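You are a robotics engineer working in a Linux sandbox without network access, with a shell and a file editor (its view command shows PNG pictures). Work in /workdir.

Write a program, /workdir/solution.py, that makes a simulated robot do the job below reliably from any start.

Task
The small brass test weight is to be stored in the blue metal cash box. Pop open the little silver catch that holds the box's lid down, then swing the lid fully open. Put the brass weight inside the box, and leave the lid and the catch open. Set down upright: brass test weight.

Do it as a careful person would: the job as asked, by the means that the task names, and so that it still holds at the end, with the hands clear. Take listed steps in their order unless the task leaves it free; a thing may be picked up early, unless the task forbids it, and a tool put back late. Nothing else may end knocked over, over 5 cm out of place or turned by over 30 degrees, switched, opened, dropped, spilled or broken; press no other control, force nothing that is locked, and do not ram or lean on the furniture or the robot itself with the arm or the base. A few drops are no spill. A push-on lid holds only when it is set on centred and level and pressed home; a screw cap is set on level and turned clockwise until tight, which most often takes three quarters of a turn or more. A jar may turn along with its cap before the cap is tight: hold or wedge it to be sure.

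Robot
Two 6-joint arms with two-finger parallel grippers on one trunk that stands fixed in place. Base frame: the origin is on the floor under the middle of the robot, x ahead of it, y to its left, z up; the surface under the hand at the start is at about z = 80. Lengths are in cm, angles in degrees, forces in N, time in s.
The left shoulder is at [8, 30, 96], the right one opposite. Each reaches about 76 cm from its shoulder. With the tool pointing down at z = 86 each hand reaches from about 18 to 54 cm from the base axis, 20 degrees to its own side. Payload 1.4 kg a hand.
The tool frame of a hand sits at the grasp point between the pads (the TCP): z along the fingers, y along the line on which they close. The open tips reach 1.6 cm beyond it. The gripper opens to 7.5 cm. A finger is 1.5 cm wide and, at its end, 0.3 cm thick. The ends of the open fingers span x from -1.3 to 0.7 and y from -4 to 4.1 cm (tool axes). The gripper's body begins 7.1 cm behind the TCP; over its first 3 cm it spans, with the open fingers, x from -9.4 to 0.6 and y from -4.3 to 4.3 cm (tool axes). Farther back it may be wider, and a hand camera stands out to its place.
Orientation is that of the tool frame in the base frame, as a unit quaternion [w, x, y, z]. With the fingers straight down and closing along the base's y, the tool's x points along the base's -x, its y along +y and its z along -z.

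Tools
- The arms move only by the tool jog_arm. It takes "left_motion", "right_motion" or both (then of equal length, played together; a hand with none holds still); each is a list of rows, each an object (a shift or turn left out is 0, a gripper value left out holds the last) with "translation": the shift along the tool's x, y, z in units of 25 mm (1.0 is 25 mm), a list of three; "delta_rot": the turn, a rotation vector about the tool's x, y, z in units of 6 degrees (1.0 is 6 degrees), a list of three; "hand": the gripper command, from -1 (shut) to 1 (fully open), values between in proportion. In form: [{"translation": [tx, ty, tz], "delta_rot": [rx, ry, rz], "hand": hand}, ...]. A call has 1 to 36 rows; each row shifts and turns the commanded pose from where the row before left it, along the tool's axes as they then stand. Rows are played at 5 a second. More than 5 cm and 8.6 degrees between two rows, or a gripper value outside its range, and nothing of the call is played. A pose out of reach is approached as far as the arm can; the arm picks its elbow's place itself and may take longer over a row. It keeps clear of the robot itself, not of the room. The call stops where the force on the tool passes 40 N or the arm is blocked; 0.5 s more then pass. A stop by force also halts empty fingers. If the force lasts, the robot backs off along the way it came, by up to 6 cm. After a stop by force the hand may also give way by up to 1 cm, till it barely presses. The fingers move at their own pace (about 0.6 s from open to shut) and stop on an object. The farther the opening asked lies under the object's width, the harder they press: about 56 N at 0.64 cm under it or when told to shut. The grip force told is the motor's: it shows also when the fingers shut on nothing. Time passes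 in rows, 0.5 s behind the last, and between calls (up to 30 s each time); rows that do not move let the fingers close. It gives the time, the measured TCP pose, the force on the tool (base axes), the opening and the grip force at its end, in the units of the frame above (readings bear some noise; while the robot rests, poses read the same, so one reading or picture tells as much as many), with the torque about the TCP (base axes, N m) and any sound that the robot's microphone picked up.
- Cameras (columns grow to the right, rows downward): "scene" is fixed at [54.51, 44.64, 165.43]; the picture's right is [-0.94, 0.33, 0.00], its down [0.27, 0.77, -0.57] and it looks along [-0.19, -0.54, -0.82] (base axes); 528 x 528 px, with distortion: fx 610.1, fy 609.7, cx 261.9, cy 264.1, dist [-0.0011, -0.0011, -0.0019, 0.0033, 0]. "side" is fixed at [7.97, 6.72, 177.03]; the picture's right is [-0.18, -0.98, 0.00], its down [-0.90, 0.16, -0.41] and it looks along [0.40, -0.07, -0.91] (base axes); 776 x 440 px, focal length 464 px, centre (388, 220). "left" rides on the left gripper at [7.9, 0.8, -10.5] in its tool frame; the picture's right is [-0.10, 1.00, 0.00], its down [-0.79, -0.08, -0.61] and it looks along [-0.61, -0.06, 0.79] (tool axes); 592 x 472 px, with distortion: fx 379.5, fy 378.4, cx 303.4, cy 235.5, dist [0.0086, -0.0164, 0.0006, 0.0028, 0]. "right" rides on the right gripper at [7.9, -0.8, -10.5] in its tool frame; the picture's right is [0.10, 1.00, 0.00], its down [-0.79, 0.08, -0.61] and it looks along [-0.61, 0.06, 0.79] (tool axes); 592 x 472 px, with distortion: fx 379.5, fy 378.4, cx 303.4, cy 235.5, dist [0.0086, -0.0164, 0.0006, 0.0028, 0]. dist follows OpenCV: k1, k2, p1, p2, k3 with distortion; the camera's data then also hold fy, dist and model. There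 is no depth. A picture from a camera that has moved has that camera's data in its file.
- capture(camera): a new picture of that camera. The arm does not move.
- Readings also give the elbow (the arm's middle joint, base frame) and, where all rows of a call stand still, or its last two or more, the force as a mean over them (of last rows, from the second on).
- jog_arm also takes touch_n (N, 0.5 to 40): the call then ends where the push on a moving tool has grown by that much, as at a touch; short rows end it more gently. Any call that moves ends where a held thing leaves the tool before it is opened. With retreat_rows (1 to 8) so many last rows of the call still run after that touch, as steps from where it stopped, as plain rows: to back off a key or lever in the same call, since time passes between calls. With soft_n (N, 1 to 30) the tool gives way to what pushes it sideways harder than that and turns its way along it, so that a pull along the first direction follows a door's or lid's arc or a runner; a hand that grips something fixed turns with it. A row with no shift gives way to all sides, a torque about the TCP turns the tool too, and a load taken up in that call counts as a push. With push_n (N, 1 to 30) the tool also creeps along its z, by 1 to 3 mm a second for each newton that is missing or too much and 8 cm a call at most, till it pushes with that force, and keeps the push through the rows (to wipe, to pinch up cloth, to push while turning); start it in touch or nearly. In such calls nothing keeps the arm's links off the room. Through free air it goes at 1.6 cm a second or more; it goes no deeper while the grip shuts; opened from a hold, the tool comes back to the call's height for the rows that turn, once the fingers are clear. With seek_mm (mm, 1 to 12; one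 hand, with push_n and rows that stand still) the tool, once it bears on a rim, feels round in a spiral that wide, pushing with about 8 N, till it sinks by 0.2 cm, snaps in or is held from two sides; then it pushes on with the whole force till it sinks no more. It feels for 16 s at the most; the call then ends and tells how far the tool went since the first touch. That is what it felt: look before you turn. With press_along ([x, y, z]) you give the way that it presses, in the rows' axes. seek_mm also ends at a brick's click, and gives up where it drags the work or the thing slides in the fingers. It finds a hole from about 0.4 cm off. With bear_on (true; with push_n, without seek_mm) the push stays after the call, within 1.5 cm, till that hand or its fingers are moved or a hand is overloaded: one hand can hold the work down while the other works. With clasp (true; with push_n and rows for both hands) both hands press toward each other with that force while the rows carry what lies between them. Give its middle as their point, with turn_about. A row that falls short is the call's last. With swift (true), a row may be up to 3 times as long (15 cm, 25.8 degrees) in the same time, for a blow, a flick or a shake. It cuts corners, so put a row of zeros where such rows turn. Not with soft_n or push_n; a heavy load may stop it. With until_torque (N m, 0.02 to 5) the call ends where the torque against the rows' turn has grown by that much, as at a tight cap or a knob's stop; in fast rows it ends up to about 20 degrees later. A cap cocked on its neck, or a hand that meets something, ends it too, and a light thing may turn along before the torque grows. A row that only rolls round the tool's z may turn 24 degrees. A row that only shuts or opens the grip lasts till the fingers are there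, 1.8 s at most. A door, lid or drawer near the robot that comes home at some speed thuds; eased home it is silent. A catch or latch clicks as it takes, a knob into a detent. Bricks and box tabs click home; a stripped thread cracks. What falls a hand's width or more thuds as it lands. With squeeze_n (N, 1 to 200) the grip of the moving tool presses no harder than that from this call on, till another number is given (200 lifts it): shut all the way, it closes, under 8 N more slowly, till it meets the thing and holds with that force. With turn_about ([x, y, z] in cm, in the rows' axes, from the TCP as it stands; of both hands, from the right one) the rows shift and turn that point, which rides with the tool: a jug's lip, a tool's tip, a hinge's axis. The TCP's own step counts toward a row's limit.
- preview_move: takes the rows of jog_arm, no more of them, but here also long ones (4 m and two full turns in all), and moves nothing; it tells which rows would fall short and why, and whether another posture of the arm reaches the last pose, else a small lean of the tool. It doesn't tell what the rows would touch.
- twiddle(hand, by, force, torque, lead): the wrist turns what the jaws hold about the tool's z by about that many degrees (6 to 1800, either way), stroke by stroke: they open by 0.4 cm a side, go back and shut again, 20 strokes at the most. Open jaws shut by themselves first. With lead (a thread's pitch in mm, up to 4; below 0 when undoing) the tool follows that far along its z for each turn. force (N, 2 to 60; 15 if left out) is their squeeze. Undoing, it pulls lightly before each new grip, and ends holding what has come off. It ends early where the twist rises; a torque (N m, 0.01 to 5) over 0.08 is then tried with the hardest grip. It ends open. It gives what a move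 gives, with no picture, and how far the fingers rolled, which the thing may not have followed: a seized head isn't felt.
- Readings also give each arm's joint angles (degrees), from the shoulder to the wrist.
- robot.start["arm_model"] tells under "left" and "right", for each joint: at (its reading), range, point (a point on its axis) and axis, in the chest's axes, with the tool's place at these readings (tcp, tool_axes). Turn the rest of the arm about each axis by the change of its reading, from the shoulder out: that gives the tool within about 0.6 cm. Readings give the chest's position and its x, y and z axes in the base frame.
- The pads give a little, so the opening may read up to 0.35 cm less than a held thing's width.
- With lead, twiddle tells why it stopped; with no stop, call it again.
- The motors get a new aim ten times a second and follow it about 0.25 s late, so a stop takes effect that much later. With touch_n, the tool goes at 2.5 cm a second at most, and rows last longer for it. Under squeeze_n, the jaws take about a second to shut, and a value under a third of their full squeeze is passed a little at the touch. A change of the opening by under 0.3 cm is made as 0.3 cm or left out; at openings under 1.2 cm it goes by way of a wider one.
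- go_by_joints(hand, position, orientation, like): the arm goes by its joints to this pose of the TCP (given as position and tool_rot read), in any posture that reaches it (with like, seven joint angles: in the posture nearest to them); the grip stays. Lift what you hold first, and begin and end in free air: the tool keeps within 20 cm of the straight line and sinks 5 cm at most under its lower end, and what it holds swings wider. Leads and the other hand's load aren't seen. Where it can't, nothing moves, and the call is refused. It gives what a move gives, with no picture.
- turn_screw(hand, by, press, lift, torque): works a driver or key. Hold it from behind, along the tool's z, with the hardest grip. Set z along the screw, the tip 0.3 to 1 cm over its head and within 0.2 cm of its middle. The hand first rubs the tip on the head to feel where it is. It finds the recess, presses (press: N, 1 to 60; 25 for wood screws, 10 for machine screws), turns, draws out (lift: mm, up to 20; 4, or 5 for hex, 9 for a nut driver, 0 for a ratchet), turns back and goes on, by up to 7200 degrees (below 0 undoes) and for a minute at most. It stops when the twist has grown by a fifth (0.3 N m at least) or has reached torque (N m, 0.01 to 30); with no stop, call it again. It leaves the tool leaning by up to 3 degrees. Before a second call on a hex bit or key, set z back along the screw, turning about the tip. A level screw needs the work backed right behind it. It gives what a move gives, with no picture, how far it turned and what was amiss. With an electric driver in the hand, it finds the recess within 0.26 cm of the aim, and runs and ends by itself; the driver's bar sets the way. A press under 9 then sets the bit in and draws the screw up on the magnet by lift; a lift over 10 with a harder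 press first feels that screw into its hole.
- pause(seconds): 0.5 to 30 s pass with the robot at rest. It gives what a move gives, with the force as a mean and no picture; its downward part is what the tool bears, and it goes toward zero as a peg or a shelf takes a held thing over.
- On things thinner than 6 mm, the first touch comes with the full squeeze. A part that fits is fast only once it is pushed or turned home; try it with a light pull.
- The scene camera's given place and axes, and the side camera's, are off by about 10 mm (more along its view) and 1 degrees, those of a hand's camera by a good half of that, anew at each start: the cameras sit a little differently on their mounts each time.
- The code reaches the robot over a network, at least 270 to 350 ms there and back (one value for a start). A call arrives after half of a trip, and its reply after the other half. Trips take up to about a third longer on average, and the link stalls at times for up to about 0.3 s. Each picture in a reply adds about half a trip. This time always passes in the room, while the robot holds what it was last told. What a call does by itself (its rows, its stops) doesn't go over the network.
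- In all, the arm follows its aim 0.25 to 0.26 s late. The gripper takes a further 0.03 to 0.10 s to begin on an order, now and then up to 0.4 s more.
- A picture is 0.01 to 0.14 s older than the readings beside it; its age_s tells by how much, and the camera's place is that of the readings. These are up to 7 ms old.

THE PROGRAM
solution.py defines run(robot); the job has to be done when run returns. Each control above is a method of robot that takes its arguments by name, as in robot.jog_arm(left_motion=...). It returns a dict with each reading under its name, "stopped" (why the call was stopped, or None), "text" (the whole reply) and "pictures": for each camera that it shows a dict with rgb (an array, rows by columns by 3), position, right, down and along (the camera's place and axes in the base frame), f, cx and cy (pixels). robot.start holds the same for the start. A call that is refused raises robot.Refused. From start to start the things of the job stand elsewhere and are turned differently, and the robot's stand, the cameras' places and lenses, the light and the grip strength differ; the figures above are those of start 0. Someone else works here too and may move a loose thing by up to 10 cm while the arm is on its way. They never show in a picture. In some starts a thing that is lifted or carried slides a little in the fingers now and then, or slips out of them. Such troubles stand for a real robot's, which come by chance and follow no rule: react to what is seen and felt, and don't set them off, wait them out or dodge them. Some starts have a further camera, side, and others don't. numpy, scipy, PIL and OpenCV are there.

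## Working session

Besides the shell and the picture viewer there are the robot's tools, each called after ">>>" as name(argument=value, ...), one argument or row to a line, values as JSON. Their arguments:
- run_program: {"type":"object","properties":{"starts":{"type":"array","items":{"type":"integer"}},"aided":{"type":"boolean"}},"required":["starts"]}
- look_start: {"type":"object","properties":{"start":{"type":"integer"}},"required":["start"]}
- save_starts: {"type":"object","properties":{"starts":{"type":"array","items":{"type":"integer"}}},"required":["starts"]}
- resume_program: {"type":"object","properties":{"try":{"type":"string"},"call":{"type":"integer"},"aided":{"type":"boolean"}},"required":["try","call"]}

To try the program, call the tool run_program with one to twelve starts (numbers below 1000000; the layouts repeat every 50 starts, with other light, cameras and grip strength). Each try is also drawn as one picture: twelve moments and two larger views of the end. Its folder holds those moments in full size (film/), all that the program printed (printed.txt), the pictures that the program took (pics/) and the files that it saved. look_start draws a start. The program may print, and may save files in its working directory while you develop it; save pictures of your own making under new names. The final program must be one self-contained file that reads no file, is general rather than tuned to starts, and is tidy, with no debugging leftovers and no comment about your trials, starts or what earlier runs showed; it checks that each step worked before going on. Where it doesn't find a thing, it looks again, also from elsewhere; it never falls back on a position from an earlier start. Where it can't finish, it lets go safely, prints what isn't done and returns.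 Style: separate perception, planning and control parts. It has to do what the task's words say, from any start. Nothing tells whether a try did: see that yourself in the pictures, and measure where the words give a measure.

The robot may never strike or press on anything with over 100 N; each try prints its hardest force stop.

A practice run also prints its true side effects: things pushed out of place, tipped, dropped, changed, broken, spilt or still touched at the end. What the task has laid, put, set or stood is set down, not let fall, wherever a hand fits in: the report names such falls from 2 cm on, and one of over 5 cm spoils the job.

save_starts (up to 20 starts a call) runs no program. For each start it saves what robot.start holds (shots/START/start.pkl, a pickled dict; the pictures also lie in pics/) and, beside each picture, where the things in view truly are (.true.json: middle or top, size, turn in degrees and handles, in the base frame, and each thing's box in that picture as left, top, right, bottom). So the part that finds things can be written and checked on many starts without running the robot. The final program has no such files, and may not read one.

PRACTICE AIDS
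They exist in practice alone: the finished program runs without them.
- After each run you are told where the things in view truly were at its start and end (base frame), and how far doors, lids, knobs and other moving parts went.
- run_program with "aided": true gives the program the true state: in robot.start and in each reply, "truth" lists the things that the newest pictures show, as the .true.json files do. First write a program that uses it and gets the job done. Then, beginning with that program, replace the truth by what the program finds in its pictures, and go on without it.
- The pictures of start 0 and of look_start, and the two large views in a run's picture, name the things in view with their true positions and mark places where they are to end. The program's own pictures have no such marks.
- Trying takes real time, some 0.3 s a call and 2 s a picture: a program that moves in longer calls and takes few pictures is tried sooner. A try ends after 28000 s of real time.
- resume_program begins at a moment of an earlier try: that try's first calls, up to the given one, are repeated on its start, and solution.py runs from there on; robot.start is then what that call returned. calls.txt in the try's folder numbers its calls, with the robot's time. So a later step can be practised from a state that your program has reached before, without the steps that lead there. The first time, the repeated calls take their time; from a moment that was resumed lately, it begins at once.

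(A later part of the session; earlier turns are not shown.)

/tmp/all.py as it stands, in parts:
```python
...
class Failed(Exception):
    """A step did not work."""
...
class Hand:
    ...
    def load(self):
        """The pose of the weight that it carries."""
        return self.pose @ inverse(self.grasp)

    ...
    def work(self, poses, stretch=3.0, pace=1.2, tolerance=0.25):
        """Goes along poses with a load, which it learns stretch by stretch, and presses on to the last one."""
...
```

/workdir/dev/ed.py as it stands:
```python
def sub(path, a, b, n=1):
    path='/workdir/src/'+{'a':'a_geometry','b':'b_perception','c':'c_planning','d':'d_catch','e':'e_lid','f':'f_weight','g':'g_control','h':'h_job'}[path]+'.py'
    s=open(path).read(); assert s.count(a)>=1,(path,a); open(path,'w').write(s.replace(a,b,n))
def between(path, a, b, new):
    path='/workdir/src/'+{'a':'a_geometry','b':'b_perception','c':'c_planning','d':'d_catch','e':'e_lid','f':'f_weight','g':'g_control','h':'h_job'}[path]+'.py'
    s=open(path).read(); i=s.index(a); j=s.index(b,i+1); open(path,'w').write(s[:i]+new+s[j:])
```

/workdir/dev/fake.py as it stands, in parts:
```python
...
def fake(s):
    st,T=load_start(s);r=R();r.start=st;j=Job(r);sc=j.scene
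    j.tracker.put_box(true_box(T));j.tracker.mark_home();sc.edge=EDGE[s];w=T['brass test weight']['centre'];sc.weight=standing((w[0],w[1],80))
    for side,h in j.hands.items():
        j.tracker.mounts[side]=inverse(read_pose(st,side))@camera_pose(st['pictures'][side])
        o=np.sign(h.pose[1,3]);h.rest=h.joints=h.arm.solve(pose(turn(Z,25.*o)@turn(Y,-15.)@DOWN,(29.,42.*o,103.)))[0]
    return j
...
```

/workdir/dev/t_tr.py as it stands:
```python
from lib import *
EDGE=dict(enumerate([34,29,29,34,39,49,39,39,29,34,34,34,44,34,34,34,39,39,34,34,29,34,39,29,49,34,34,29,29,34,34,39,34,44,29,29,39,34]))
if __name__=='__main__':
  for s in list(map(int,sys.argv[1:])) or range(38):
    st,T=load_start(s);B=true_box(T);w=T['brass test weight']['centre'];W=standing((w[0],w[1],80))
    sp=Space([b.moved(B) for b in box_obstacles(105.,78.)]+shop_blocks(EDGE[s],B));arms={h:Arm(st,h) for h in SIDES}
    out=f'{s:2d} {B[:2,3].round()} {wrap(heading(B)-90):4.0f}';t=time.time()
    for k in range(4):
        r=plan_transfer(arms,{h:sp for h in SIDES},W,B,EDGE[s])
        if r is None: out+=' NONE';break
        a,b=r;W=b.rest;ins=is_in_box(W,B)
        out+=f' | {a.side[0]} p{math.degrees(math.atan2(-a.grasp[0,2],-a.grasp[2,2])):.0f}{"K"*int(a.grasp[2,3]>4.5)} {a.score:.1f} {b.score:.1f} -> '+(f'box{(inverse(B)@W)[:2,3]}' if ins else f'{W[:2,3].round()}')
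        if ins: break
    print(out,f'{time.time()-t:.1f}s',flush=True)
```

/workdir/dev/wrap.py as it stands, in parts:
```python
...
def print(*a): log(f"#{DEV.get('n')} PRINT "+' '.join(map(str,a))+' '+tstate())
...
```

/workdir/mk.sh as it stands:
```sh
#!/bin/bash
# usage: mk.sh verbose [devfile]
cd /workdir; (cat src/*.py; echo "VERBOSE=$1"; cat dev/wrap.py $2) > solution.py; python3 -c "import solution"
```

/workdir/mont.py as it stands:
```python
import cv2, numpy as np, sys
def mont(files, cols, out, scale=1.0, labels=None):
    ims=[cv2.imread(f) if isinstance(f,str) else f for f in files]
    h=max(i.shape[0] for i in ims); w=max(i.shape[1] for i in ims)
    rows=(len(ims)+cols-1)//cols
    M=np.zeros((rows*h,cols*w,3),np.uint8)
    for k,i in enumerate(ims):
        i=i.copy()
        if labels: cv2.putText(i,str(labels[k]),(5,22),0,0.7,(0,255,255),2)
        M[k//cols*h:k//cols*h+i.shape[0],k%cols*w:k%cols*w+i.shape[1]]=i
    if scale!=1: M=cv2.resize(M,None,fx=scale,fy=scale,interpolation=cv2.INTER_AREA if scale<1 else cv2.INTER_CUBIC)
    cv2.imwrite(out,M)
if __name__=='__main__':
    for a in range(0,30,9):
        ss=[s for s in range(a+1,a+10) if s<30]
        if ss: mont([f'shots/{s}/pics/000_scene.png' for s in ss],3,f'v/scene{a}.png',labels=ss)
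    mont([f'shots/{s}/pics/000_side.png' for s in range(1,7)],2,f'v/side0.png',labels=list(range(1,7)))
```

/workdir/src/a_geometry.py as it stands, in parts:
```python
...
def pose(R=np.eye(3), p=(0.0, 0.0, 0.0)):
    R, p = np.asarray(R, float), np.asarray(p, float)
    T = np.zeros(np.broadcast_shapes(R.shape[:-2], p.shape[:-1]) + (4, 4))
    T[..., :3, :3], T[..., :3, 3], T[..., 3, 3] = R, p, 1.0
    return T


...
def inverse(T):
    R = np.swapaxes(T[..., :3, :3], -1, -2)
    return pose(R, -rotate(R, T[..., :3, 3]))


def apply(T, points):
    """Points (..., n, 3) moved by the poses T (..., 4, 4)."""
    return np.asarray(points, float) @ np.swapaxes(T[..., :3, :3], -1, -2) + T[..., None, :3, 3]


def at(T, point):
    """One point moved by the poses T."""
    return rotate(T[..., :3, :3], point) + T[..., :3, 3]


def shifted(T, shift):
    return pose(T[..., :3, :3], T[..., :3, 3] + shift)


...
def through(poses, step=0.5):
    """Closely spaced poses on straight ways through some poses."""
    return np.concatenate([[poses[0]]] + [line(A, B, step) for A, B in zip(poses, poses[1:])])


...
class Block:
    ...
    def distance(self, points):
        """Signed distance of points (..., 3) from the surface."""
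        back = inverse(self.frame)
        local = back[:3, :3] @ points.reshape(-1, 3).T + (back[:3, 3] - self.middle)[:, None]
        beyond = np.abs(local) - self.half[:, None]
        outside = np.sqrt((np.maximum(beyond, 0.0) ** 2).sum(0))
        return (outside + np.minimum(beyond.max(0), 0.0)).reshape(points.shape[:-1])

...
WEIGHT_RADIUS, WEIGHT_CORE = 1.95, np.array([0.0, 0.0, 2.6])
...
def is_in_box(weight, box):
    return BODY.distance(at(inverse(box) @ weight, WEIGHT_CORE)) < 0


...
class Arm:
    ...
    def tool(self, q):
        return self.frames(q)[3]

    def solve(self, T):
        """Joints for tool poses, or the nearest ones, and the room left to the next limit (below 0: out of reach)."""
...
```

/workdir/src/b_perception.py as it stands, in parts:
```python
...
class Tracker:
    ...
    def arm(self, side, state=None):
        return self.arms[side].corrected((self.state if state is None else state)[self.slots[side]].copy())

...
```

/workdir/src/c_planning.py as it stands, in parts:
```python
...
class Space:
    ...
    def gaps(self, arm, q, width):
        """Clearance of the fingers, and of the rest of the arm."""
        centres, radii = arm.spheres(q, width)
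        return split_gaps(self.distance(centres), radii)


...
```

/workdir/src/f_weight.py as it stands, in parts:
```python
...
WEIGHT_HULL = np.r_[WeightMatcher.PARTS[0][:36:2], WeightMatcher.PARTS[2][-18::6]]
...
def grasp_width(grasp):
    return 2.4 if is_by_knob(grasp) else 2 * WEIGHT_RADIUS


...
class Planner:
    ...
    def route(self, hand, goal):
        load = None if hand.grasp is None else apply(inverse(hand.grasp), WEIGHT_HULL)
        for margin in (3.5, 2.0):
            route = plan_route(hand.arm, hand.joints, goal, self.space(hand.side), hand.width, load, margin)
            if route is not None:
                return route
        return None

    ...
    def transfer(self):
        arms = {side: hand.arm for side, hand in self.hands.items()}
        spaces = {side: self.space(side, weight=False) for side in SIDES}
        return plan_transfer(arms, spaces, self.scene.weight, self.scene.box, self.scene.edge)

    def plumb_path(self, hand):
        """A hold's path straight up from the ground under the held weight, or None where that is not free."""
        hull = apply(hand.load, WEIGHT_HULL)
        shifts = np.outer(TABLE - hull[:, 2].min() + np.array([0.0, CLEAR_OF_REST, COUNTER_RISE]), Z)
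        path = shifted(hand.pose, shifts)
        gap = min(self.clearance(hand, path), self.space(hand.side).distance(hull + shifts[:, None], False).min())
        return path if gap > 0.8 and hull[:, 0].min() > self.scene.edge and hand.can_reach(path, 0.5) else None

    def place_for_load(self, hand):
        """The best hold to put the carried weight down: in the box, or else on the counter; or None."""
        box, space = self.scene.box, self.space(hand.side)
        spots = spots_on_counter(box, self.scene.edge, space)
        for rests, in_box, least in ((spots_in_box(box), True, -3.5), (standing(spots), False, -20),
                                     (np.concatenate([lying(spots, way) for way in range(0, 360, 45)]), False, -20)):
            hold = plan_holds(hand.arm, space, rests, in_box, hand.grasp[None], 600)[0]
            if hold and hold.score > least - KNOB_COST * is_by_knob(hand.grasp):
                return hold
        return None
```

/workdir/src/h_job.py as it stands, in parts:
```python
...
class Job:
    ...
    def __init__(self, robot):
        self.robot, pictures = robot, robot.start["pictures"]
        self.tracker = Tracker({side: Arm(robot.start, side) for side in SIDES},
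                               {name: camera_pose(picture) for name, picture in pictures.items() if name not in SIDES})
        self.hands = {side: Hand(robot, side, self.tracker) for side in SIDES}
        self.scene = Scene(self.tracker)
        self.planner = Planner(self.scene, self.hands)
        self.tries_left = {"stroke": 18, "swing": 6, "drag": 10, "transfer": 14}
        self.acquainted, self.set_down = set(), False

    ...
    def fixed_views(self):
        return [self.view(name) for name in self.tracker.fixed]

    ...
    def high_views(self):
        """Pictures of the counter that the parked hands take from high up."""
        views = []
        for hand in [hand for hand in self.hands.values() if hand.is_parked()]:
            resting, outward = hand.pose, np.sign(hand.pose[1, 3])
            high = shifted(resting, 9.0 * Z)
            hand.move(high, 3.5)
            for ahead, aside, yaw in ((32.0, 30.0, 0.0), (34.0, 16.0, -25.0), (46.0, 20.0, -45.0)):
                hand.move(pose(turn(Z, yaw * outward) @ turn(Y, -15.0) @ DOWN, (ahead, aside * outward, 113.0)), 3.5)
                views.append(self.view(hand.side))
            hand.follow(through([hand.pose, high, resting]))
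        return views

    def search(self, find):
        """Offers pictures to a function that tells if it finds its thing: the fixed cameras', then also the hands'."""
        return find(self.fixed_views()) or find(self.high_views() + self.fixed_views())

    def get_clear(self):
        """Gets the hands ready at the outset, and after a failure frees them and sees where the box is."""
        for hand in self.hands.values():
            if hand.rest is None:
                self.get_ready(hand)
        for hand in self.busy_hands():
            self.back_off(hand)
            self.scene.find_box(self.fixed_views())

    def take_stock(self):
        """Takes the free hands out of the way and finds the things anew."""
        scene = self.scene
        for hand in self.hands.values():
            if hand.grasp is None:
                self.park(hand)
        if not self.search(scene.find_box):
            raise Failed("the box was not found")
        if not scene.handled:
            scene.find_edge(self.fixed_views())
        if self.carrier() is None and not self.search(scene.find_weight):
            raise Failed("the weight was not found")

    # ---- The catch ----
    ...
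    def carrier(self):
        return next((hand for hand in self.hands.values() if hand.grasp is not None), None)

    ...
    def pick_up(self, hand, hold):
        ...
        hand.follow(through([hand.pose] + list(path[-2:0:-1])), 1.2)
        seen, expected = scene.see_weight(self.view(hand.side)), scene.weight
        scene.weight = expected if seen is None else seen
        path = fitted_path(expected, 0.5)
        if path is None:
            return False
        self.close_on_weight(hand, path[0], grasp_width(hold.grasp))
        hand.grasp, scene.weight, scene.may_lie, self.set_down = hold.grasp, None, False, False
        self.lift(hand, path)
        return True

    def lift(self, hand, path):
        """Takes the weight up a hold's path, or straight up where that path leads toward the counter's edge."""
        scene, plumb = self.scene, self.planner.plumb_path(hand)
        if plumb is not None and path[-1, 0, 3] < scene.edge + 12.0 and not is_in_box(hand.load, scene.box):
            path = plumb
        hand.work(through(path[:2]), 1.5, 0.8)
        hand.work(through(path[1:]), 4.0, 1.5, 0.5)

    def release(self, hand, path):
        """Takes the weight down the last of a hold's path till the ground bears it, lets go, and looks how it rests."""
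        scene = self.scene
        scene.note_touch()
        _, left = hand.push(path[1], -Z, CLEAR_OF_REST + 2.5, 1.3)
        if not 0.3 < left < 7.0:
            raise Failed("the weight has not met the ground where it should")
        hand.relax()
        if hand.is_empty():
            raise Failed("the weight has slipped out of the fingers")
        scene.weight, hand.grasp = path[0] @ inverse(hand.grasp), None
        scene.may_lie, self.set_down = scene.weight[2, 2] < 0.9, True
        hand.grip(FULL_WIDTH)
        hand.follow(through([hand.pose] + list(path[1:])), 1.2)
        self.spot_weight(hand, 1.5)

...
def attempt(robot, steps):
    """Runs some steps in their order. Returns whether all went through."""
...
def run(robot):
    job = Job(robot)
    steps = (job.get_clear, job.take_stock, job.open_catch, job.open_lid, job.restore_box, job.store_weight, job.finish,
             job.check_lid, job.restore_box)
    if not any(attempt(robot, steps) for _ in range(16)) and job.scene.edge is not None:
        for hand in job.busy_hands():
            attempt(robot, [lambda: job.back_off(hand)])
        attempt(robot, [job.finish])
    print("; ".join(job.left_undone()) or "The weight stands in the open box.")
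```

```bash
cd /workdir && grep -l "held thing left\|slipped out\|thud" runs/*/log.txt | while read f; do echo "== $f"; grep -B3 -A4 -m1 "held thing left\|slipped out\|thud" $f | sed 's/ lag\[[^]]*\]//' | cut -c1-170; grep -m1 -o "edge[0-9][0-9]\.[0-9]" $f; done | head -170
```

```text
== runs/015_start10/log.txt
#27 play r tip[ 6.91 -7.9   9.07] w5.08 T[c0.0 l-0.0 b58.5,-18.1,83.0 w43.7,28.1,83.0/0]
#28 play r tip[ 4.71 -8.24  9.05] w5.04 T[c0.0 l-0.0 b57.7,-18.8,76.0 w43.7,28.1,83.0/0]
#29 play r tip[ 1.42 -7.77  9.2 ] w5.0 T[c0.0 l-0.0 b56.1,-19.7,65.0 w43.7,28.1,83.0/0]
#30 PRINT A step failed: the right arm was stopped: stopped in row 7 (right hand): the held thing left the tool; the commanded pose is now the measured one. T[c0.0 l-0.0 
#31 play r tip[-2.55 -6.9   9.73] w0.0 T[c0.0 l-0.0 b54.8,-20.1,60.0 w43.7,28.1,83.0/0]
#32 play r tip[-3.83 -7.08 12.89] w0.0 T[c0.0 l-0.0 b54.8,-20.1,60.0 w43.7,28.1,83.0/0]
#34 find_box True [ 55.13 -20.36  60.02] lid0.0 edge33.4 home[4.4,23] T[c0.0 l-0.0 b54.8,-20.1,60.0 w43.7,28.1,83.0/0]
#35 play r tip[-31.93   9.76  21.55] w0.0 T[c0.0 l-0.0 b54.8,-20.1,60.0 w43.7,28.1,83.0/0]
edge33.4
== runs/015_start12/log.txt
#258 play r tip[22.97 14.05  5.76] w2.28 T[c80.0 l105.0 b50.5,-4.7,58.0 w50.2,21.8,83.1/0]
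#259 play r tip[22.35 14.58  5.78] w2.28 T[c80.0 l105.0 b50.5,-4.7,58.0 w49.7,21.2,83.1/1]
#260 play r tip[22.14 14.38  5.9 ] w2.28 T[c80.0 l105.0 b50.5,-4.7,58.0 w49.5,21.0,83.1/2]
#261 PRINT A step failed: the right arm was stopped: stopped in row 4 (right hand): the held thing left the tool; the commanded pose is now the measured one. T[c80.0 l105
#262 play r tip[22.91 14.4   8.19] w0.0 T[c80.0 l105.0 b50.5,-4.7,58.0 w49.3,20.8,83.0/0]
#263 play r tip[20.63 17.91  6.19] w0.0 T[c80.0 l105.0 b50.5,-4.7,58.0 w49.3,20.8,83.0/0]
#265 find_box True [51.56 -4.9  58.69] lid105.0 edge45.3 home[0.6,23] T[c80.0 l105.0 b50.5,-4.7,58.0 w49.3,20.8,83.0/0]
#266 play r tip[-43.86  -1.63  23.84] w0.0 T[c80.0 l105.0 b50.5,-4.7,58.0 w49.3,20.8,83.0/0]
edge45.3
== runs/016_start24/log.txt
#115 play l tip[ -0.51 -19.77  11.69] w3.79 T[c79.0 l105.0 b60.4,-11.4,157.0 w67.4,6.8,90.2/4]
#115 pick_up l p-60K -3.9 [72.82  4.6 ] w3.79 strain[ 0.02 -1.78 -2.21 -4.58 -0.18 -0.06] T[c79.0 l105.0 b60.4,-11.4,157.0 w67.4,6.8,90.2/4]
#116  load 0.76 shift[-0.8   0.06 -0.24] turn[-0.   -1.18  0.  ] T[c79.0 l105.0 b60.4,-11.4,157.0 w67.4,6.8,90.2/4]
    heard: thud
#117 PRINT A step failed: the left arm was stopped: stopped in row 12 (left hand): the held thing left the tool; the commanded pose is now the measured one. T[c79.0 l105.
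#118 play l tip[ 4.7  -0.81 15.28] w0.0 T[c79.0 l105.0 b60.4,-11.4,157.0 w56.9,-9.0,83.3/0]
#119 play l tip[ 6.61 -5.84  7.88] w0.0 T[c79.0 l105.0 b60.4,-11.4,157.0 w56.9,-9.0,83.3/0]
#121 find_box True [ 60.18 -11.76 156.89] lid105.0 edge49.5 home[0.4,-0] T[c79.0 l105.0 b60.4,-11.4,157.0 w56.9,-9.0,83.3/0]
edge49.5
== runs/025_start30/log.txt
#128 play l tip[ 25.89 -10.54   8.54] w3.84 T[c74.8 l105.0 b48.8,-22.8,134.0 w37.1,2.0,90.2/2]
INDUCED DROP mode 1
#129 play l tip[ 26.09 -10.4    8.26] w3.83 T[c74.8 l105.0 b48.8,-22.8,134.0 w38.8,3.2,90.2/49]
#131 PRINT A step failed: the weight has slipped out of the fingers. T[c74.8 l105.0 b48.8,-22.8,134.0 w40.6,4.3,81.9/90]
#132 play l tip[ 25.79 -10.4    8.43] w0.0 T[c74.8 l105.0 b48.8,-22.8,134.0 w40.6,4.3,81.9/90]
#133 play l tip[ 26.16 -14.54   6.73] w0.0 T[c74.8 l105.0 b48.8,-22.8,134.0 w40.6,4.3,81.9/90]
#135 find_box True [ 48.82 -23.24 133.42] lid105.0 edge35.0 home[0.8,-1] T[c74.8 l105.0 b48.8,-22.8,134.0 w40.6,4.3,81.9/90]
#136 play l tip[ 60.83 -30.58  21.84] w0.0 T[c74.8 l105.0 b48.8,-22.8,134.0 w40.6,4.3,81.9/90]
edge35.0
== runs/025_start52/log.txt
#129 pick_up l p-18 -0.7 [54.12 11.77] w3.84 strain[ 0.08 -1.65 -1.35 -0.62  0.26  0.09] T[c80.0 l105.0 b43.0,-11.6,-104.0 w52.3,11.6,90.0/0]
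INDUCED DROP mode 0
#130 play l tip[-24.61   1.74   1.9 ] w3.84 T[c80.0 l105.0 b43.0,-11.6,-104.0 w50.9,11.3,83.6/25]
#132 PRINT A step failed: the weight has slipped out of the fingers. T[c80.0 l105.0 b43.0,-11.6,-104.0 w46.6,10.4,83.0/0]
#133 play l tip[-24.35   0.68   0.86] w0.0 T[c80.0 l105.0 b43.0,-11.6,-104.0 w46.6,10.4,83.0/0]
#134 play l tip[-25.47  -1.5    4.59] w0.0 T[c80.0 l105.0 b43.0,-11.6,-104.0 w46.6,10.4,83.0/0]
#136 find_box True [  42.48  -11.71 -103.86] lid105.0 edge29.7 home[1.8,-5] T[c80.0 l105.0 b43.0,-11.6,-104.0 w46.6,10.4,83.0/0]
#137 play l tip[-48.45 -26.26  21.64] w0.0 T[c80.0 l105.0 b43.0,-11.6,-104.0 w46.6,10.4,83.0/0]
edge29.7
== runs/025_start57/log.txt
#139 pick_up r p-36 -0.9 [42.98 18.34] w3.85 strain[ 0.05 -1.82 -2.25 -2.19 -0.28  0.06] T[c80.0 l105.0 b52.1,-16.6,-37.0 w41.4,14.2,89.6/1]
INDUCED DROP mode 0
#140 play r tip[-27.23   8.21   2.32] w3.85 T[c80.0 l105.0 b52.1,-16.6,-37.0 w36.1,7.2,83.8/38]
    heard: thud
#142 PRINT A step failed: the weight has slipped out of the fingers. T[c80.0 l105.0 b52.1,-16.6,-37.0 w34.5,0.4,1.9/90]
#143 play r tip[-26.93   7.8    2.77] w0.0 T[c80.0 l105.0 b52.1,-16.6,-37.0 w34.5,0.4,1.9/90]
#144 play r tip[-27.61   3.49   4.01] w0.0 T[c80.0 l105.0 b52.1,-16.6,-37.0 w34.5,0.4,1.9/90]
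#146 find_box True [ 52.59 -16.41 -37.06] lid105.0 edge40.3 home[0.1,0] T[c80.0 l105.0 b52.1,-16.6,-37.0 w34.5,0.4,1.9/90]
edge40.3
== runs/025_start71/log.txt
#113 see_box l ok s0.84 c0.41 d0.48 sur0.8 box[ 55.63 -10.04 153.14] lid105.0
INDUCED DROP mode 1
#114 play l tip[16.08 -2.01  7.11] w3.84 T[c80.0 l105.0 b55.7,-9.7,153.0 w43.1,-1.0,89.4/22]
#116 PRINT A step failed: the weight has slipped out of the fingers. T[c80.0 l105.0 b55.7,-9.7,153.0 w40.6,-0.7,83.0/0]
#117 play l tip[16.15 -1.84  8.18] w0.0 T[c80.0 l105.0 b55.7,-9.7,153.0 w40.6,-0.7,83.0/0]
#118 play l tip[19.59 -1.01 10.87] w0.0 T[c80.0 l105.0 b55.7,-9.7,153.0 w40.6,-0.7,83.0/0]
#120 find_box True [ 55.63 -10.04 153.17] lid105.0 edge35.2 home[0.6,-1] T[c80.0 l105.0 b55.7,-9.7,153.0 w40.6,-0.7,83.0/0]
#121 play l tip[ 47.26 -33.92  21.54] w0.0 T[c80.0 l105.0 b55.7,-9.7,153.0 w40.6,-0.7,83.0/0]
edge35.2
== runs/025_start73/log.txt
#136 pick_up r p-30 -0.9 [47.24 12.27] w3.84 strain[ 0.13 -1.87 -1.18 -2.32  0.14  0.32] T[c80.0 l105.0 b47.7,-17.0,163.0 w44.4,8.8,90.1/1]
INDUCED DROP mode 0
#137 play r tip[ 13.96 -17.37   1.37] w3.84 T[c80.0 l105.0 b47.7,-17.0,163.0 w40.0,3.8,83.6/31]
#139 PRINT A step failed: the weight has slipped out of the fingers. T[c80.0 l105.0 b47.7,-17.0,163.0 w38.1,1.4,83.0/0]
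#140 play r tip[ 13.82 -17.53   0.55] w0.0 T[c80.0 l105.0 b47.7,-17.0,163.0 w38.1,1.4,83.0/0]
#141 play r tip[ 13.88 -15.71   4.9 ] w0.0 T[c80.0 l105.0 b47.7,-17.0,163.0 w37.7,0.8,83.0/0]
#143 find_box True [ 47.48 -17.25 162.77] lid105.0 edge30.6 home[0.6,-0] T[c80.0 l105.0 b47.7,-17.0,163.0 w37.7,0.8,83.0/0]
#144 play r tip[10.77 29.56 21.21] w0.0 T[c80.0 l105.0 b47.7,-17.0,163.0 w37.5,0.6,83.0/0]
edge30.6
== runs/025_start78/log.txt
#149 see_box l ok s0.56 c0.37 d0.55 sur2.8 box[ 44.75  -8.66 -79.94] lid105.0
INDUCED DROP mode 1
#150 play l tip[-3.67 -4.86  7.26] w3.84 T[c80.0 l105.0 b44.9,-8.1,-80.0 w40.6,-5.1,88.9/30]
#152 PRINT A step failed: the weight has slipped out of the fingers. T[c80.0 l105.0 b44.9,-8.1,-80.0 w38.8,-6.3,83.3/0]
#153 play l tip[-3.23 -5.27  8.5 ] w0.0 T[c80.0 l105.0 b44.9,-8.1,-80.0 w38.8,-6.3,83.3/0]
#154 play l tip[-5.84 -6.31 11.5 ] w0.0 T[c80.0 l105.0 b44.9,-8.1,-80.0 w38.8,-6.3,83.3/0]
#156 find_box True [ 44.74  -8.64 -80.03] lid105.0 edge30.4 home[2.0,4] T[c80.0 l105.0 b44.9,-8.1,-80.0 w38.8,-6.3,83.3/0]
#157 play l tip[-52.69  -6.31  21.8 ] w0.0 T[c80.0 l105.0 b44.9,-8.1,-80.0 w38.8,-6.3,83.3/0]
edge30.4
== runs/025_start85/log.txt
#169 play l tip[ -0.77 -23.13   8.85] w3.85 T[c80.0 l105.0 b54.5,-13.0,-133.0 w39.0,4.3,90.3/1]
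INDUCED DROP mode 1
#170 play l tip[ -0.91 -23.81   8.38] w3.85 T[c80.0 l105.0 b54.5,-13.0,-133.0 w37.5,3.3,90.2/47]
#172 PRINT A step failed: the weight has slipped out of the fingers. T[c80.0 l105.0 b54.5,-13.0,-133.0 w36.1,0.8,81.9/90]
#173 play l tip[ -0.92 -23.13   8.98] w0.0 T[c80.0 l105.0 b54.5,-13.0,-133.0 w36.1,0.8,81.9/90]
#174 play l tip[ -5.28 -23.1    7.45] w0.0 T[c80.0 l105.0 b54.5,-13.0,-133.0 w36.1,0.8,81.9/90]
#176 find_box True [  54.22  -12.93 -132.86] lid105.0 edge30.2 home[1.3,1] T[c80.0 l105.0 b54.5,-13.0,-133.0 w36.1,0.8,81.9/90]
#177 play l tip[-23.28 -55.75  21.99] w0.0 T[c80.0 l105.0 b54.5,-13.0,-133.0 w36.1,0.8,81.9/90]
edge30.2
== runs/026_start55/log.txt
#142 play l tip[ -3.42 -11.48   5.6 ] w2.12 T[c80.0 l105.0 b61.0,-1.8,169.0 w65.8,11.3,83.1/0]
#143 play l tip[ -2.99 -11.58   5.85] w2.12 T[c80.0 l105.0 b61.0,-1.8,169.0 w65.4,11.5,83.1/1]
#144 play l tip[ -1.85 -11.56   6.16] w2.16 T[c80.0 l105.0 b61.0,-1.8,169.0 w63.8,11.9,83.0/0]
#145 PRINT A step failed: the left arm was stopped: stopped in row 1 (left hand): the held thing left the tool; the commanded pose is now the measured one. T[c80.0 l105.0
#146 play l tip[ -2.06 -11.56   6.08] w0.0 T[c80.0 l105.0 b61.0,-1.8,169.0 w63.8,11.9,83.0/0]
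#147 play l tip[  1.68 -13.67   7.09] w0.0 T[c80.0 l105.0 b61.0,-1.8,169.0 w63.7,11.9,83.0/0]
#149 find_box True [ 60.45  -1.6  168.65] lid105.0 edge50.0 home[3.2,3] T[c80.0 l105.0 b61.0,-1.8,169.0 w63.7,11.9,83.0/0]
#150 play l tip[ 39.93 -35.77  21.23] w0.0 T[c80.0 l105.0 b61.0,-1.8,169.0 w63.7,11.9,83.0/0]
edge50.0
== runs/027_start55/log.txt
#97 play l tip[ -0.26 -15.56   1.  ] w7.52 T[c79.9 l105.0 b61.2,-3.9,161.0 w65.7,11.3,83.0/0]
#98 play l tip[ -0.27 -15.67   0.53] w3.84 T[c79.9 l105.0 b61.2,-3.9,161.0 w65.7,11.3,83.1/0]
#99 play l tip[  1.04 -15.52   0.69] w3.84 T[c79.9 l105.0 b61.2,-3.9,161.0 w64.6,11.6,83.1/3]
#100 PRINT A step failed: the left arm was stopped: stopped in row 6 (left hand): the held thing left the tool; the commanded pose is now the measured one. T[c79.9 l105.0
#101 play l tip[  2.7  -17.02   4.14] w1.92 T[c79.9 l105.0 b61.2,-3.9,161.0 w61.6,14.3,83.1/1]
#102 find_box True [ 59.88  -3.81 161.07] lid105.0 edge47.0 home[0.1,0] T[c79.9 l105.0 b61.2,-3.9,161.0 w61.6,14.3,83.1/1]
#103 find_box True [ 59.89  -3.82 161.07] lid105.0 edge47.0 home[0.1,0] T[c79.9 l105.0 b61.2,-3.9,161.0 w61.6,14.3,83.1/1]
#103 open_lid 105.0 home[0.1,0] T[c79.9 l105.0 b61.2,-3.9,161.0 w61.6,14.3,83.1/1]
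edge47.0
== runs/028_start112/log.txt
#261 find_box True [53.91 -7.3  61.88] lid105.0 edge45.1 home[1.8,21] T[c80.0 l105.0 b52.9,-7.3,62.0 w42.9,17.7,82.9/4]
#261 open_lid 105.0 home[1.8,21] T[c80.0 l105.0 b52.9,-7.3,62.0 w42.9,17.7,82.9/4]
#262  load 0.69 shift[1.73 0.02 1.21] turn[ 0.  -2.5  0. ] T[c80.0 l105.0 b52.9,-7.3,62.0 w42.9,17.7,82.9/4]
    heard: thud
#263 play r tip[ 4.55  0.97 13.93] w2.3 T[c80.0 l-0.0 b52.8,-7.3,62.0 w53.9,-2.9,91.5/11]
#264 play r tip[ 5.35  0.84 13.69] w2.3 T[c80.0 l-0.0 b52.8,-7.3,62.0 w54.1,-2.4,91.4/5]
#265 play r tip[ 5.34  0.76 13.65] w2.3 T[c80.0 l-0.0 b52.8,-7.3,62.0 w54.1,-2.4,91.3/4]
#266 play r tip[ 5.35  0.48 13.47] w2.3 T[c80.0 l-0.0 b52.8,-7.3,62.0 w54.3,-2.5,91.2/2]
edge45.1
== runs/028_start113/log.txt
#151 find_box True [44.5   4.49 10.17] lid105.0 edge35.0 home[0.1,1] T[c80.0 l105.0 b44.8,4.3,11.0 w52.4,41.3,87.4/0]
#151 open_lid 105.0 home[0.1,1] T[c80.0 l105.0 b44.8,4.3,11.0 w52.4,41.3,87.4/0]
#152  load 0.94 shift[-0.18 -0.01  0.44] turn[-0.    2.26  0.  ] T[c80.0 l105.0 b44.8,4.3,11.0 w52.4,41.3,87.4/0]
    heard: thud
#153 PRINT A step failed: the left arm was stopped: stopped in row 25 (left hand): the held thing left the tool; the commanded pose is now the measured one. T[c80.0 l105.
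#154 play l tip[ 0.2   2.87 23.67] w0.0 T[c80.0 l105.0 b44.7,4.6,10.0 w39.3,8.9,82.2/90]
#155 play l tip[ 0.17  2.84 23.72] w0.0 T[c80.0 l105.0 b44.7,4.6,10.0 w39.3,8.9,82.2/90]
#156 play l tip[-2.41  6.12 25.32] w0.0 T[c80.0 l105.0 b44.7,4.6,10.0 w39.3,8.9,82.2/90]
edge35.0
== runs/028_start131/log.txt
#185 play r tip[19.03 12.4   3.1 ] w3.85 T[c80.0 l105.0 b52.6,-11.1,72.0 w44.6,10.9,84.7/1]
#186 play r tip[18.84 12.67  3.33] w3.85 T[c80.0 l105.0 b52.6,-11.1,72.0 w44.5,10.7,85.0/1]
#187 play r tip[17.45 13.96  5.14] w3.85 T[c80.0 l105.0 b52.6,-11.1,72.0 w42.9,9.8,86.8/1]
#188 PRINT A step failed: the right arm was stopped: stopped in row 3 (right hand): the held thing left the tool; the commanded pose is now the measured one. T[c80.0 l105
#189 play r tip[18.18 14.21 10.03] w0.0 T[c80.0 l105.0 b52.6,-11.1,72.0 w41.3,4.5,81.9/90]
#190 play r tip[18.22 14.09  9.99] w0.0 T[c80.0 l105.0 b52.6,-11.1,72.0 w41.3,4.5,81.9/90]
#191 play r tip[20.16 17.91 11.66] w0.0 T[c80.0 l105.0 b52.6,-11.1,72.0 w41.3,4.5,81.9/90]
#193 find_box True [ 52.96 -11.22  73.12] lid105.0 edge39.0 home[1.3,-2] T[c80.0 l105.0 b52.6,-11.1,72.0 w41.3,4.5,81.9/90]
edge39.0
== runs/028_start55/log.txt
#103 play l tip[  0.27 -15.68   0.68] w3.84 T[c79.9 l105.0 b61.3,-4.2,162.0 w64.8,11.6,83.1/3]
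#104 play l tip[  0.59 -15.62   1.53] w3.84 T[c79.9 l105.0 b61.3,-4.2,162.0 w64.5,11.6,84.0/3]
#105 play l tip[ -0.47 -15.84   2.65] w3.84 T[c79.9 l105.0 b61.3,-4.2,162.0 w65.3,11.3,85.0/1]
#106 PRINT A step failed: the left arm was stopped: stopped in row 2 (left hand): the held thing left the tool; the commanded pose is now the measured one. T[c79.9 l105.0
#107 play l tip[ -1.85 -15.36   5.35] w0.0 T[c79.9 l105.0 b61.3,-4.2,162.0 w64.5,11.7,83.0/0]
#108 play l tip[ -1.83 -15.32   5.36] w0.0 T[c79.9 l105.0 b61.3,-4.2,162.0 w64.5,11.7,83.0/0]
#109 play l tip[  2.02 -14.77   6.85] w0.0 T[c79.9 l105.0 b61.3,-4.2,162.0 w64.4,11.7,83.0/0]
#110 find_box True [ 60.07  -4.11 162.32] lid105.0 edge47.0 home[0.4,-1] T[c79.9 l105.0 b61.3,-4.2,162.0 w64.4,11.7,83.0/0]
edge47.0
== runs/029_start112/log.txt
#212 find_box True [53.03 -7.55 65.83] lid105.0 edge45.1 home[2.4,15] T[c80.0 l105.0 b51.9,-7.4,66.0 w43.9,18.6,83.0/5]
#212 open_lid 105.0 home[2.4,15] T[c80.0 l105.0 b51.9,-7.4,66.0 w43.9,18.6,83.0/5]
#213  load 0.89 shift[-0.15  0.04  0.53] turn[ 0.   -3.74  0.  ] T[c80.0 l105.0 b51.9,-7.4,66.0 w43.9,18.6,83.0/5]
    heard: thud
#214 play r tip[-3.48  1.89 14.49] w2.3 T[c80.0 l-0.0 b51.7,-7.5,67.0 w47.2,-10.1,92.3/4]
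#215 play r tip[-2.78  0.91 14.83] w2.3 T[c80.0 l-0.0 b51.7,-7.5,67.0 w48.4,-9.9,92.6/4]
#216 play r tip[-2.81  0.71 15.62] w2.3 T[c80.0 l-0.0 b51.7,-7.5,67.0 w48.6,-10.0,93.4/5]
#217 play r tip[-2.63  0.49 16.29] w2.3 T[c80.0 l-0.0 b51.7,-7.5,67.0 w49.0,-9.9,94.1/6]
edge45.1
```

```bash
cd /workdir && cat dev/fake.py dev/lib.py dev/ed.py; ls dev
```

```text
from lib import *
from t_tr import EDGE
class R:
    Refused=KeyError
def fake(s):
    st,T=load_start(s);r=R();r.start=st;j=Job(r);sc=j.scene
    j.tracker.put_box(true_box(T));j.tracker.mark_home();sc.edge=EDGE[s];w=T['brass test weight']['centre'];sc.weight=standing((w[0],w[1],80))
    for side,h in j.hands.items():
        j.tracker.mounts[side]=inverse(read_pose(st,side))@camera_pose(st['pictures'][side])
        o=np.sign(h.pose[1,3]);h.rest=h.joints=h.arm.solve(pose(turn(Z,25.*o)@turn(Y,-15.)@DOWN,(29.,42.*o,103.)))[0]
    return j
def mstr(r): return f"{'stay' if r[0] is None else (r[0][:2,3].round(1).tolist(),round(heading(r[0])))} {r[1]}"
if __name__=='__main__':
  for s in map(int,sys.argv[1:]):
    j=fake(s);sc=j.scene;P=j.planner;t=time.time();out=f'{s}'
    for name,f in (('catch',P.place_for_catch),('lid',P.place_for_lid)):
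        for k in range(4):
            t=time.time();r=f();out+=f' | {name} {mstr(r)} {time.time()-t:.0f}s'
            if r[0] is None: break
            d=P.drag(SIDES,r[0]);out+=f' {d.side[0]}w{d.held} {d.score:.1f}';j.tracker.move_box(d.slide())
        sc.catch=78
    out+=f' home {norm(sc.home[:3,3]):.1f} {heading(sc.home):.0f} restore'
    sc.lid=105
    for m in ((2,0,0),(-2,0,0),(0,2,0),(0,-2,0),(0,0,12),(0,0,-12)):
        d=P.drag(SIDES,pose(turn(Z,m[2]),sc.box[:3,:3].T@(m[0],m[1],0)));out+=f' {d.side[0]}{d.score:.1f}' if d else ' none'
    print(out,flush=True)
import sys,pickle,json,glob,os,time; sys.path.insert(0,'/workdir'); sys.path.insert(0,'/workdir/dev')
os.environ.setdefault('OMP_NUM_THREADS','1'); os.environ.setdefault('OPENBLAS_NUM_THREADS','1')
for _f in sorted(glob.glob('/workdir/src/*.py')): exec(compile(open(_f).read(),_f,'exec'))
from mont import mont
np.set_printoptions(suppress=True,precision=2,linewidth=200)
def load_start(s):
    st=pickle.load(open(f'/workdir/shots/{s}/start.pkl','rb'));T={}
    for f in glob.glob(f'/workdir/shots/{s}/pics/*.true.json'):
        for t in json.load(open(f))['things']: T[t['name']]=t
    return st,T
def true_box(T):
    y=np.array(T['float box lid']['pivot'][:2])-T['float box catch']['pivot'][:2]
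    return pose(turn(Z,math.degrees(math.atan2(y[1],y[0]))-90),[*T['float box']['centre'][:2],80])
def read_pose(r,h):
    w,x,y,z=r[h+'_tool_rot']; return pose(Rotation.from_quat([x,y,z,w]).as_matrix(),r[h+'_position'])
def show(view,T=None,blocks=(),k=1,mask=True):
    im=cv2.resize((255*(view.rgb[...,::-1]/255)**.75).astype(np.uint8),None,fx=k,fy=k,interpolation=cv2.INTER_CUBIC)
    if mask: cv2.drawContours(im,[c*k for c in cv2.findContours(1-view.free,cv2.RETR_LIST,cv2.CHAIN_APPROX_NONE)[0]],-1,(0,0,255),1)
    if T is not None:
        o=block_outline(blocks,inverse(T)[:3,3],.4)
        for u,r in zip(view.project(o.points,T),o.rim): cv2.circle(im,tuple(int((v+.5)*k) for v in u),1,(0,255,255) if r else (0,255,0),-1)
    return im
def sub(path, a, b, n=1):
    path='/workdir/src/'+{'a':'a_geometry','b':'b_perception','c':'c_planning','d':'d_catch','e':'e_lid','f':'f_weight','g':'g_control','h':'h_job'}[path]+'.py'
    s=open(path).read(); assert s.count(a)>=1,(path,a); open(path,'w').write(s.replace(a,b,n))
def between(path, a, b, new):
    path='/workdir/src/'+{'a':'a_geometry','b':'b_perception','c':'c_planning','d':'d_catch','e':'e_lid','f':'f_weight','g':'g_control','h':'h_job'}[path]+'.py'
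    s=open(path).read(); i=s.index(a); j=s.index(b,i+1); open(path,'w').write(s[:i]+new+s[j:])
Ts.pkl
a1.py
a2.py
a3.py
base0.py
c1.py
drop.py
e1.py
e2.py
e3.py
e4.py
e5.py
e6.py
e7.py
ed.py
err.pkl
f1.py
fake.py
feas.py
feas2.py
g1.py
g2.py
g3.py
gt010.pkl
kin.py
knob.py
l1.py
l2.py
l3.py
l4.py
l5.py
lib.py
load1.py
load2.py
ly1.py
mem.py
noside.py
o1.py
o2.py
o3.py
o4.py
o5.py
o6.py
ov.py
ov2.py
p1.py
p2.py
p3.py
p4.py
probe.py
prof.py
rel.pkl
share1.py
stray.py
t1.py
t2.py
t_box.py
t_catch.py
t_lid.py
t_mv.py
t_tr.py
t_trk.py
t_w.py
tab2.py
v1.py
v2.py
v3.py
v4.py
v5.py
v6.py
v7.py
v8.py
viz.py
w1.py
w2.py
w3.py
wrap.py
x1.py
x2.py
x3.py
x4.py
```

```bash
cd /workdir && cp -r src src_032 && cd dev && cat > br1.py <<'EOF'
from fake import *
from multiprocessing import Pool
def one(s):
    j=fake(s);sc=j.scene;P=j.planner;sc.lid=105;sc.catch=80;out=f'{s} w{sc.weight[0,3]-sc.edge:.0f}'
    for k in range(4):
        h=P.transfer()
        if h is None: return out+' none'
        pick,put=h;hand=j.hands[pick.side]
        hand.joints=hand.arm.solve(pick.path[0])[0];hand.grasp=pick.grasp;hand.width=grasp_width(pick.grasp);sc.weight=None
        plumb=P.plumb_path(hand);path=pick.path
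        if plumb is not None and path[-1,0,3]<sc.edge+12: path=plumb
        hand.joints=hand.arm.solve(path[-1])[0]
        t=time.time();r=P.route(hand,hand.arm.solve(put.path[-1])[0])
        f=lambda T:at(T@inverse(hand.grasp),WEIGHT_CORE)[...,0]-sc.edge
        out+=f' | {pick.side[0]} lift{f(path[-1]):.0f}'+(' noroute' if r is None else f' min{f(r).min():.0f} share{(f(r)<2).mean():.1f} zmax{r[:,2,3].max():.0f}')+f' hover{f(put.path[-1]):.0f} rest{f(put.path[0]):.0f}'
        sc.weight=put.rest;hand.grasp=None;hand.joints=hand.rest;hand.width=7.5
        if is_in_box(put.rest,sc.box): break
    return out
if __name__=='__main__':
    with Pool(os.cpu_count()) as p:
        for o in p.imap(one,range(38)): print(o,flush=True)
EOF
nproc; time python3 br1.py
```

```text
2
0 w25 | l lift23 min11 share0.0 zmax99 hover11 rest11
1 w20 | l lift19 min12 share0.0 zmax100 hover19 rest19
2 w25 | l lift23 min13 share0.0 zmax94 hover13 rest14
3 w21 | l lift20 min10 share0.0 zmax95 hover12 rest12
4 w16 | l lift16 min15 share0.0 zmax110 hover19 rest21
5 w17 | l lift14 min9 share0.0 zmax94 hover9 rest9
6 w17 | l lift16 min13 share0.0 zmax94 hover18 rest18
7 w4 | r lift4 min2 share0.0 zmax98 hover9 rest12
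8 w9 | r lift9 min9 share0.0 zmax110 hover24 rest24
9 w5 | r lift5 min6 share0.0 zmax94 hover21 rest23
10 w10 | l lift10 min10 share0.0 zmax90 hover12 rest12 | r lift12 min12 share0.0 zmax108 hover23 rest23
11 w26 | l lift22 min19 share0.0 zmax94 hover19 rest22
12 w3 | r lift3 min1 share0.3 zmax109 hover10 rest10
13 w16 | l lift16 min9 share0.0 zmax110 hover9 rest9
14 w8 | l lift8 min8 share0.0 zmax94 hover16 rest17
15 w19 | l lift17 min13 share0.0 zmax95 hover14 rest15
16 w7 | r lift7 min7 share0.0 zmax111 hover23 rest24
17 w13 | r lift13 min13 share0.0 zmax94 hover20 rest21
18 w12 | l lift12 min12 share0.0 zmax94 hover12 rest12
19 w10 | l lift10 min10 share0.0 zmax94 hover19 rest21
20 w18 | l lift18 min15 share0.0 zmax94 hover15 rest15
21 w17 | l lift14 min14 share0.0 zmax94 hover16 rest18
22 w10 | r lift10 min10 share0.0 zmax95 hover22 rest22
23 w18 | r lift15 min15 share0.0 zmax94 hover24 rest26
24 w24 | l lift19 min5 share0.0 zmax98 hover5 rest7
25 w10 | r lift10 min10 share0.0 zmax107 hover22 rest23
26 w9 | r lift9 min9 share0.0 zmax110 hover23 rest24
27 w8 | r lift8 min8 share0.0 zmax94 hover25 rest25
28 w11 | l lift11 min11 share0.0 zmax95 hover13 rest13
29 w17 | l lift13 min14 share0.0 zmax98 hover24 rest24
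30 w20 | r lift16 min13 share0.0 zmax94 hover13 rest13
31 w10 | l lift10 min6 share0.0 zmax90 hover6 rest6 | r lift6 min6 share0.0 zmax102 hover17 rest17
32 w24 | l lift20 min15 share0.0 zmax110 hover17 rest17
33 w20 | l lift14 min14 share0.0 zmax98 hover14 rest13
34 w20 | l lift19 min8 share0.0 zmax90 hover8 rest6 | r lift6 min6 share0.0 zmax110 hover17 rest17
35 w22 | r lift19 min19 share0.0 zmax94 hover25 rest26
36 w15 | l lift14 min5 share0.0 zmax90 hover6 rest6 | r lift6 min5 share0.0 zmax110 hover20 rest20
37 w22 | l lift20 min12 share0.0 zmax98 hover14 rest14
real	1m20.042s
user	2m34.336s
sys	0m2.285s
```

```bash
cd /workdir/dev && grep -n "^X\b\|^X, \|X, Y, Z" ../src/a_geometry.py && python3 - <<'EOF'
from ed import *
sub('f','''    def place_for_load(self, hand):''','''    def lift_path(self, hand, path):
        """The way up for the weight just grasped: a hold's path, or one that keeps it away from the counter's edge."""
        scene, space, plumb = self.scene, self.space(hand.side), self.plumb_path(hand)
        if plumb is None or path[-1, 0, 3] > scene.edge + 12.0 or is_in_box(hand.load, scene.box):
            return path
        for _ in range(min(6, int(scene.edge + 10.0 - hand.load[0, 3]))):
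            end = shifted(plumb[-1], X)
            q, room = hand.arm.solve(end)
            carried = space.distance(apply(end @ inverse(hand.grasp), WEIGHT_HULL), False).min()
            if room > 8.0 and min(carried, *space.gaps(hand.arm, q, hand.width)) > 3.0:
                plumb[-1] = end
        return plumb

    def place_for_load(self, hand):''')
between('h','''        self.lift(hand, path)
''','''    def release(self''','''        path = self.planner.lift_path(hand, path)
        hand.work(through(path[:2]), 1.5, 0.8)
        hand.work(through(path[1:]), 4.0, 1.5, 0.5)
        return True

''')
sub('h','''"drag": 10, "transfer": 14}''','''"drag": 10, "transfer": 14, "search": 4}''')
sub('h','''resting, outward = hand.pose, np.sign(hand.pose[1, 3])''','''resting, outward = hand.arm.tool(hand.rest), np.sign(hand.pose[1, 3])''')
between('h','''    def search(self, find):''','''    def get_clear(self''','''    def search(self, find, thing):
        """Offers pictures to a function that tells if it finds its thing: the fixed cameras', then also the hands'."""
        if not find(self.fixed_views()) and not find(self.high_views() + self.fixed_views()):
            self.tries_left["search"] -= 1
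            raise Failed(f"the {thing} was not found")

''')
sub('h','''        if not self.search(scene.find_box):
            raise Failed("the box was not found")
''','''        self.search(scene.find_box, "box")
''')
sub('h','''        if self.carrier() is None and not self.search(scene.find_weight):
            raise Failed("the weight was not found")
''','''        if self.carrier() is None:
            self.search(scene.find_weight, "weight")
''')
sub('h','''    if not any(attempt(robot, steps) for _ in range(16)) and job.scene.edge is not None:
''','''    done = any(attempt(robot, steps) for _ in range(16) if job.tries_left["search"] > 0)
    if not done and job.scene.edge is not None:
''')
EOF
sed -i 's/^        plumb=P.plumb_path(hand);path=pick.path$/        path=P.lift_path(hand,pick.path)/; /if plumb is not None and path/d' br1.py && sed -i 's/range(38)/(7,8,9,10,12,14,16,25,26,27,31,34,36)/' br1.py && python3 br1.py; cd .. && ./mk.sh 2 && awk 'length>120' src/*.py
```

```text
22:X, Y, Z = np.eye(3)
7 w4 | r lift4 min2 share0.0 zmax98 hover9 rest12
8 w9 | r lift10 min11 share0.0 zmax111 hover24 rest24
9 w5 | r lift5 min6 share0.0 zmax94 hover21 rest23
10 w10 | l lift10 min10 share0.0 zmax90 hover12 rest12 | r lift12 min12 share0.0 zmax108 hover23 rest23
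12 w3 | r lift3 min1 share0.3 zmax109 hover10 rest10
14 w8 | l lift10 min10 share0.0 zmax94 hover16 rest17
16 w7 | r lift9 min9 share0.0 zmax110 hover23 rest24
25 w10 | r lift10 min10 share0.0 zmax107 hover22 rest23
26 w9 | r lift9 min9 share0.0 zmax110 hover23 rest24
27 w8 | r lift8 min8 share0.0 zmax94 hover25 rest25
31 w10 | l lift10 min6 share0.0 zmax90 hover6 rest6 | r lift6 min6 share0.0 zmax102 hover17 rest17
34 w20 | l lift19 min8 share0.0 zmax90 hover8 rest6 | r lift6 min6 share0.0 zmax110 hover17 rest17
36 w15 | l lift14 min5 share0.0 zmax90 hover6 rest6 | r lift6 min5 share0.0 zmax110 hover20 rest20
```

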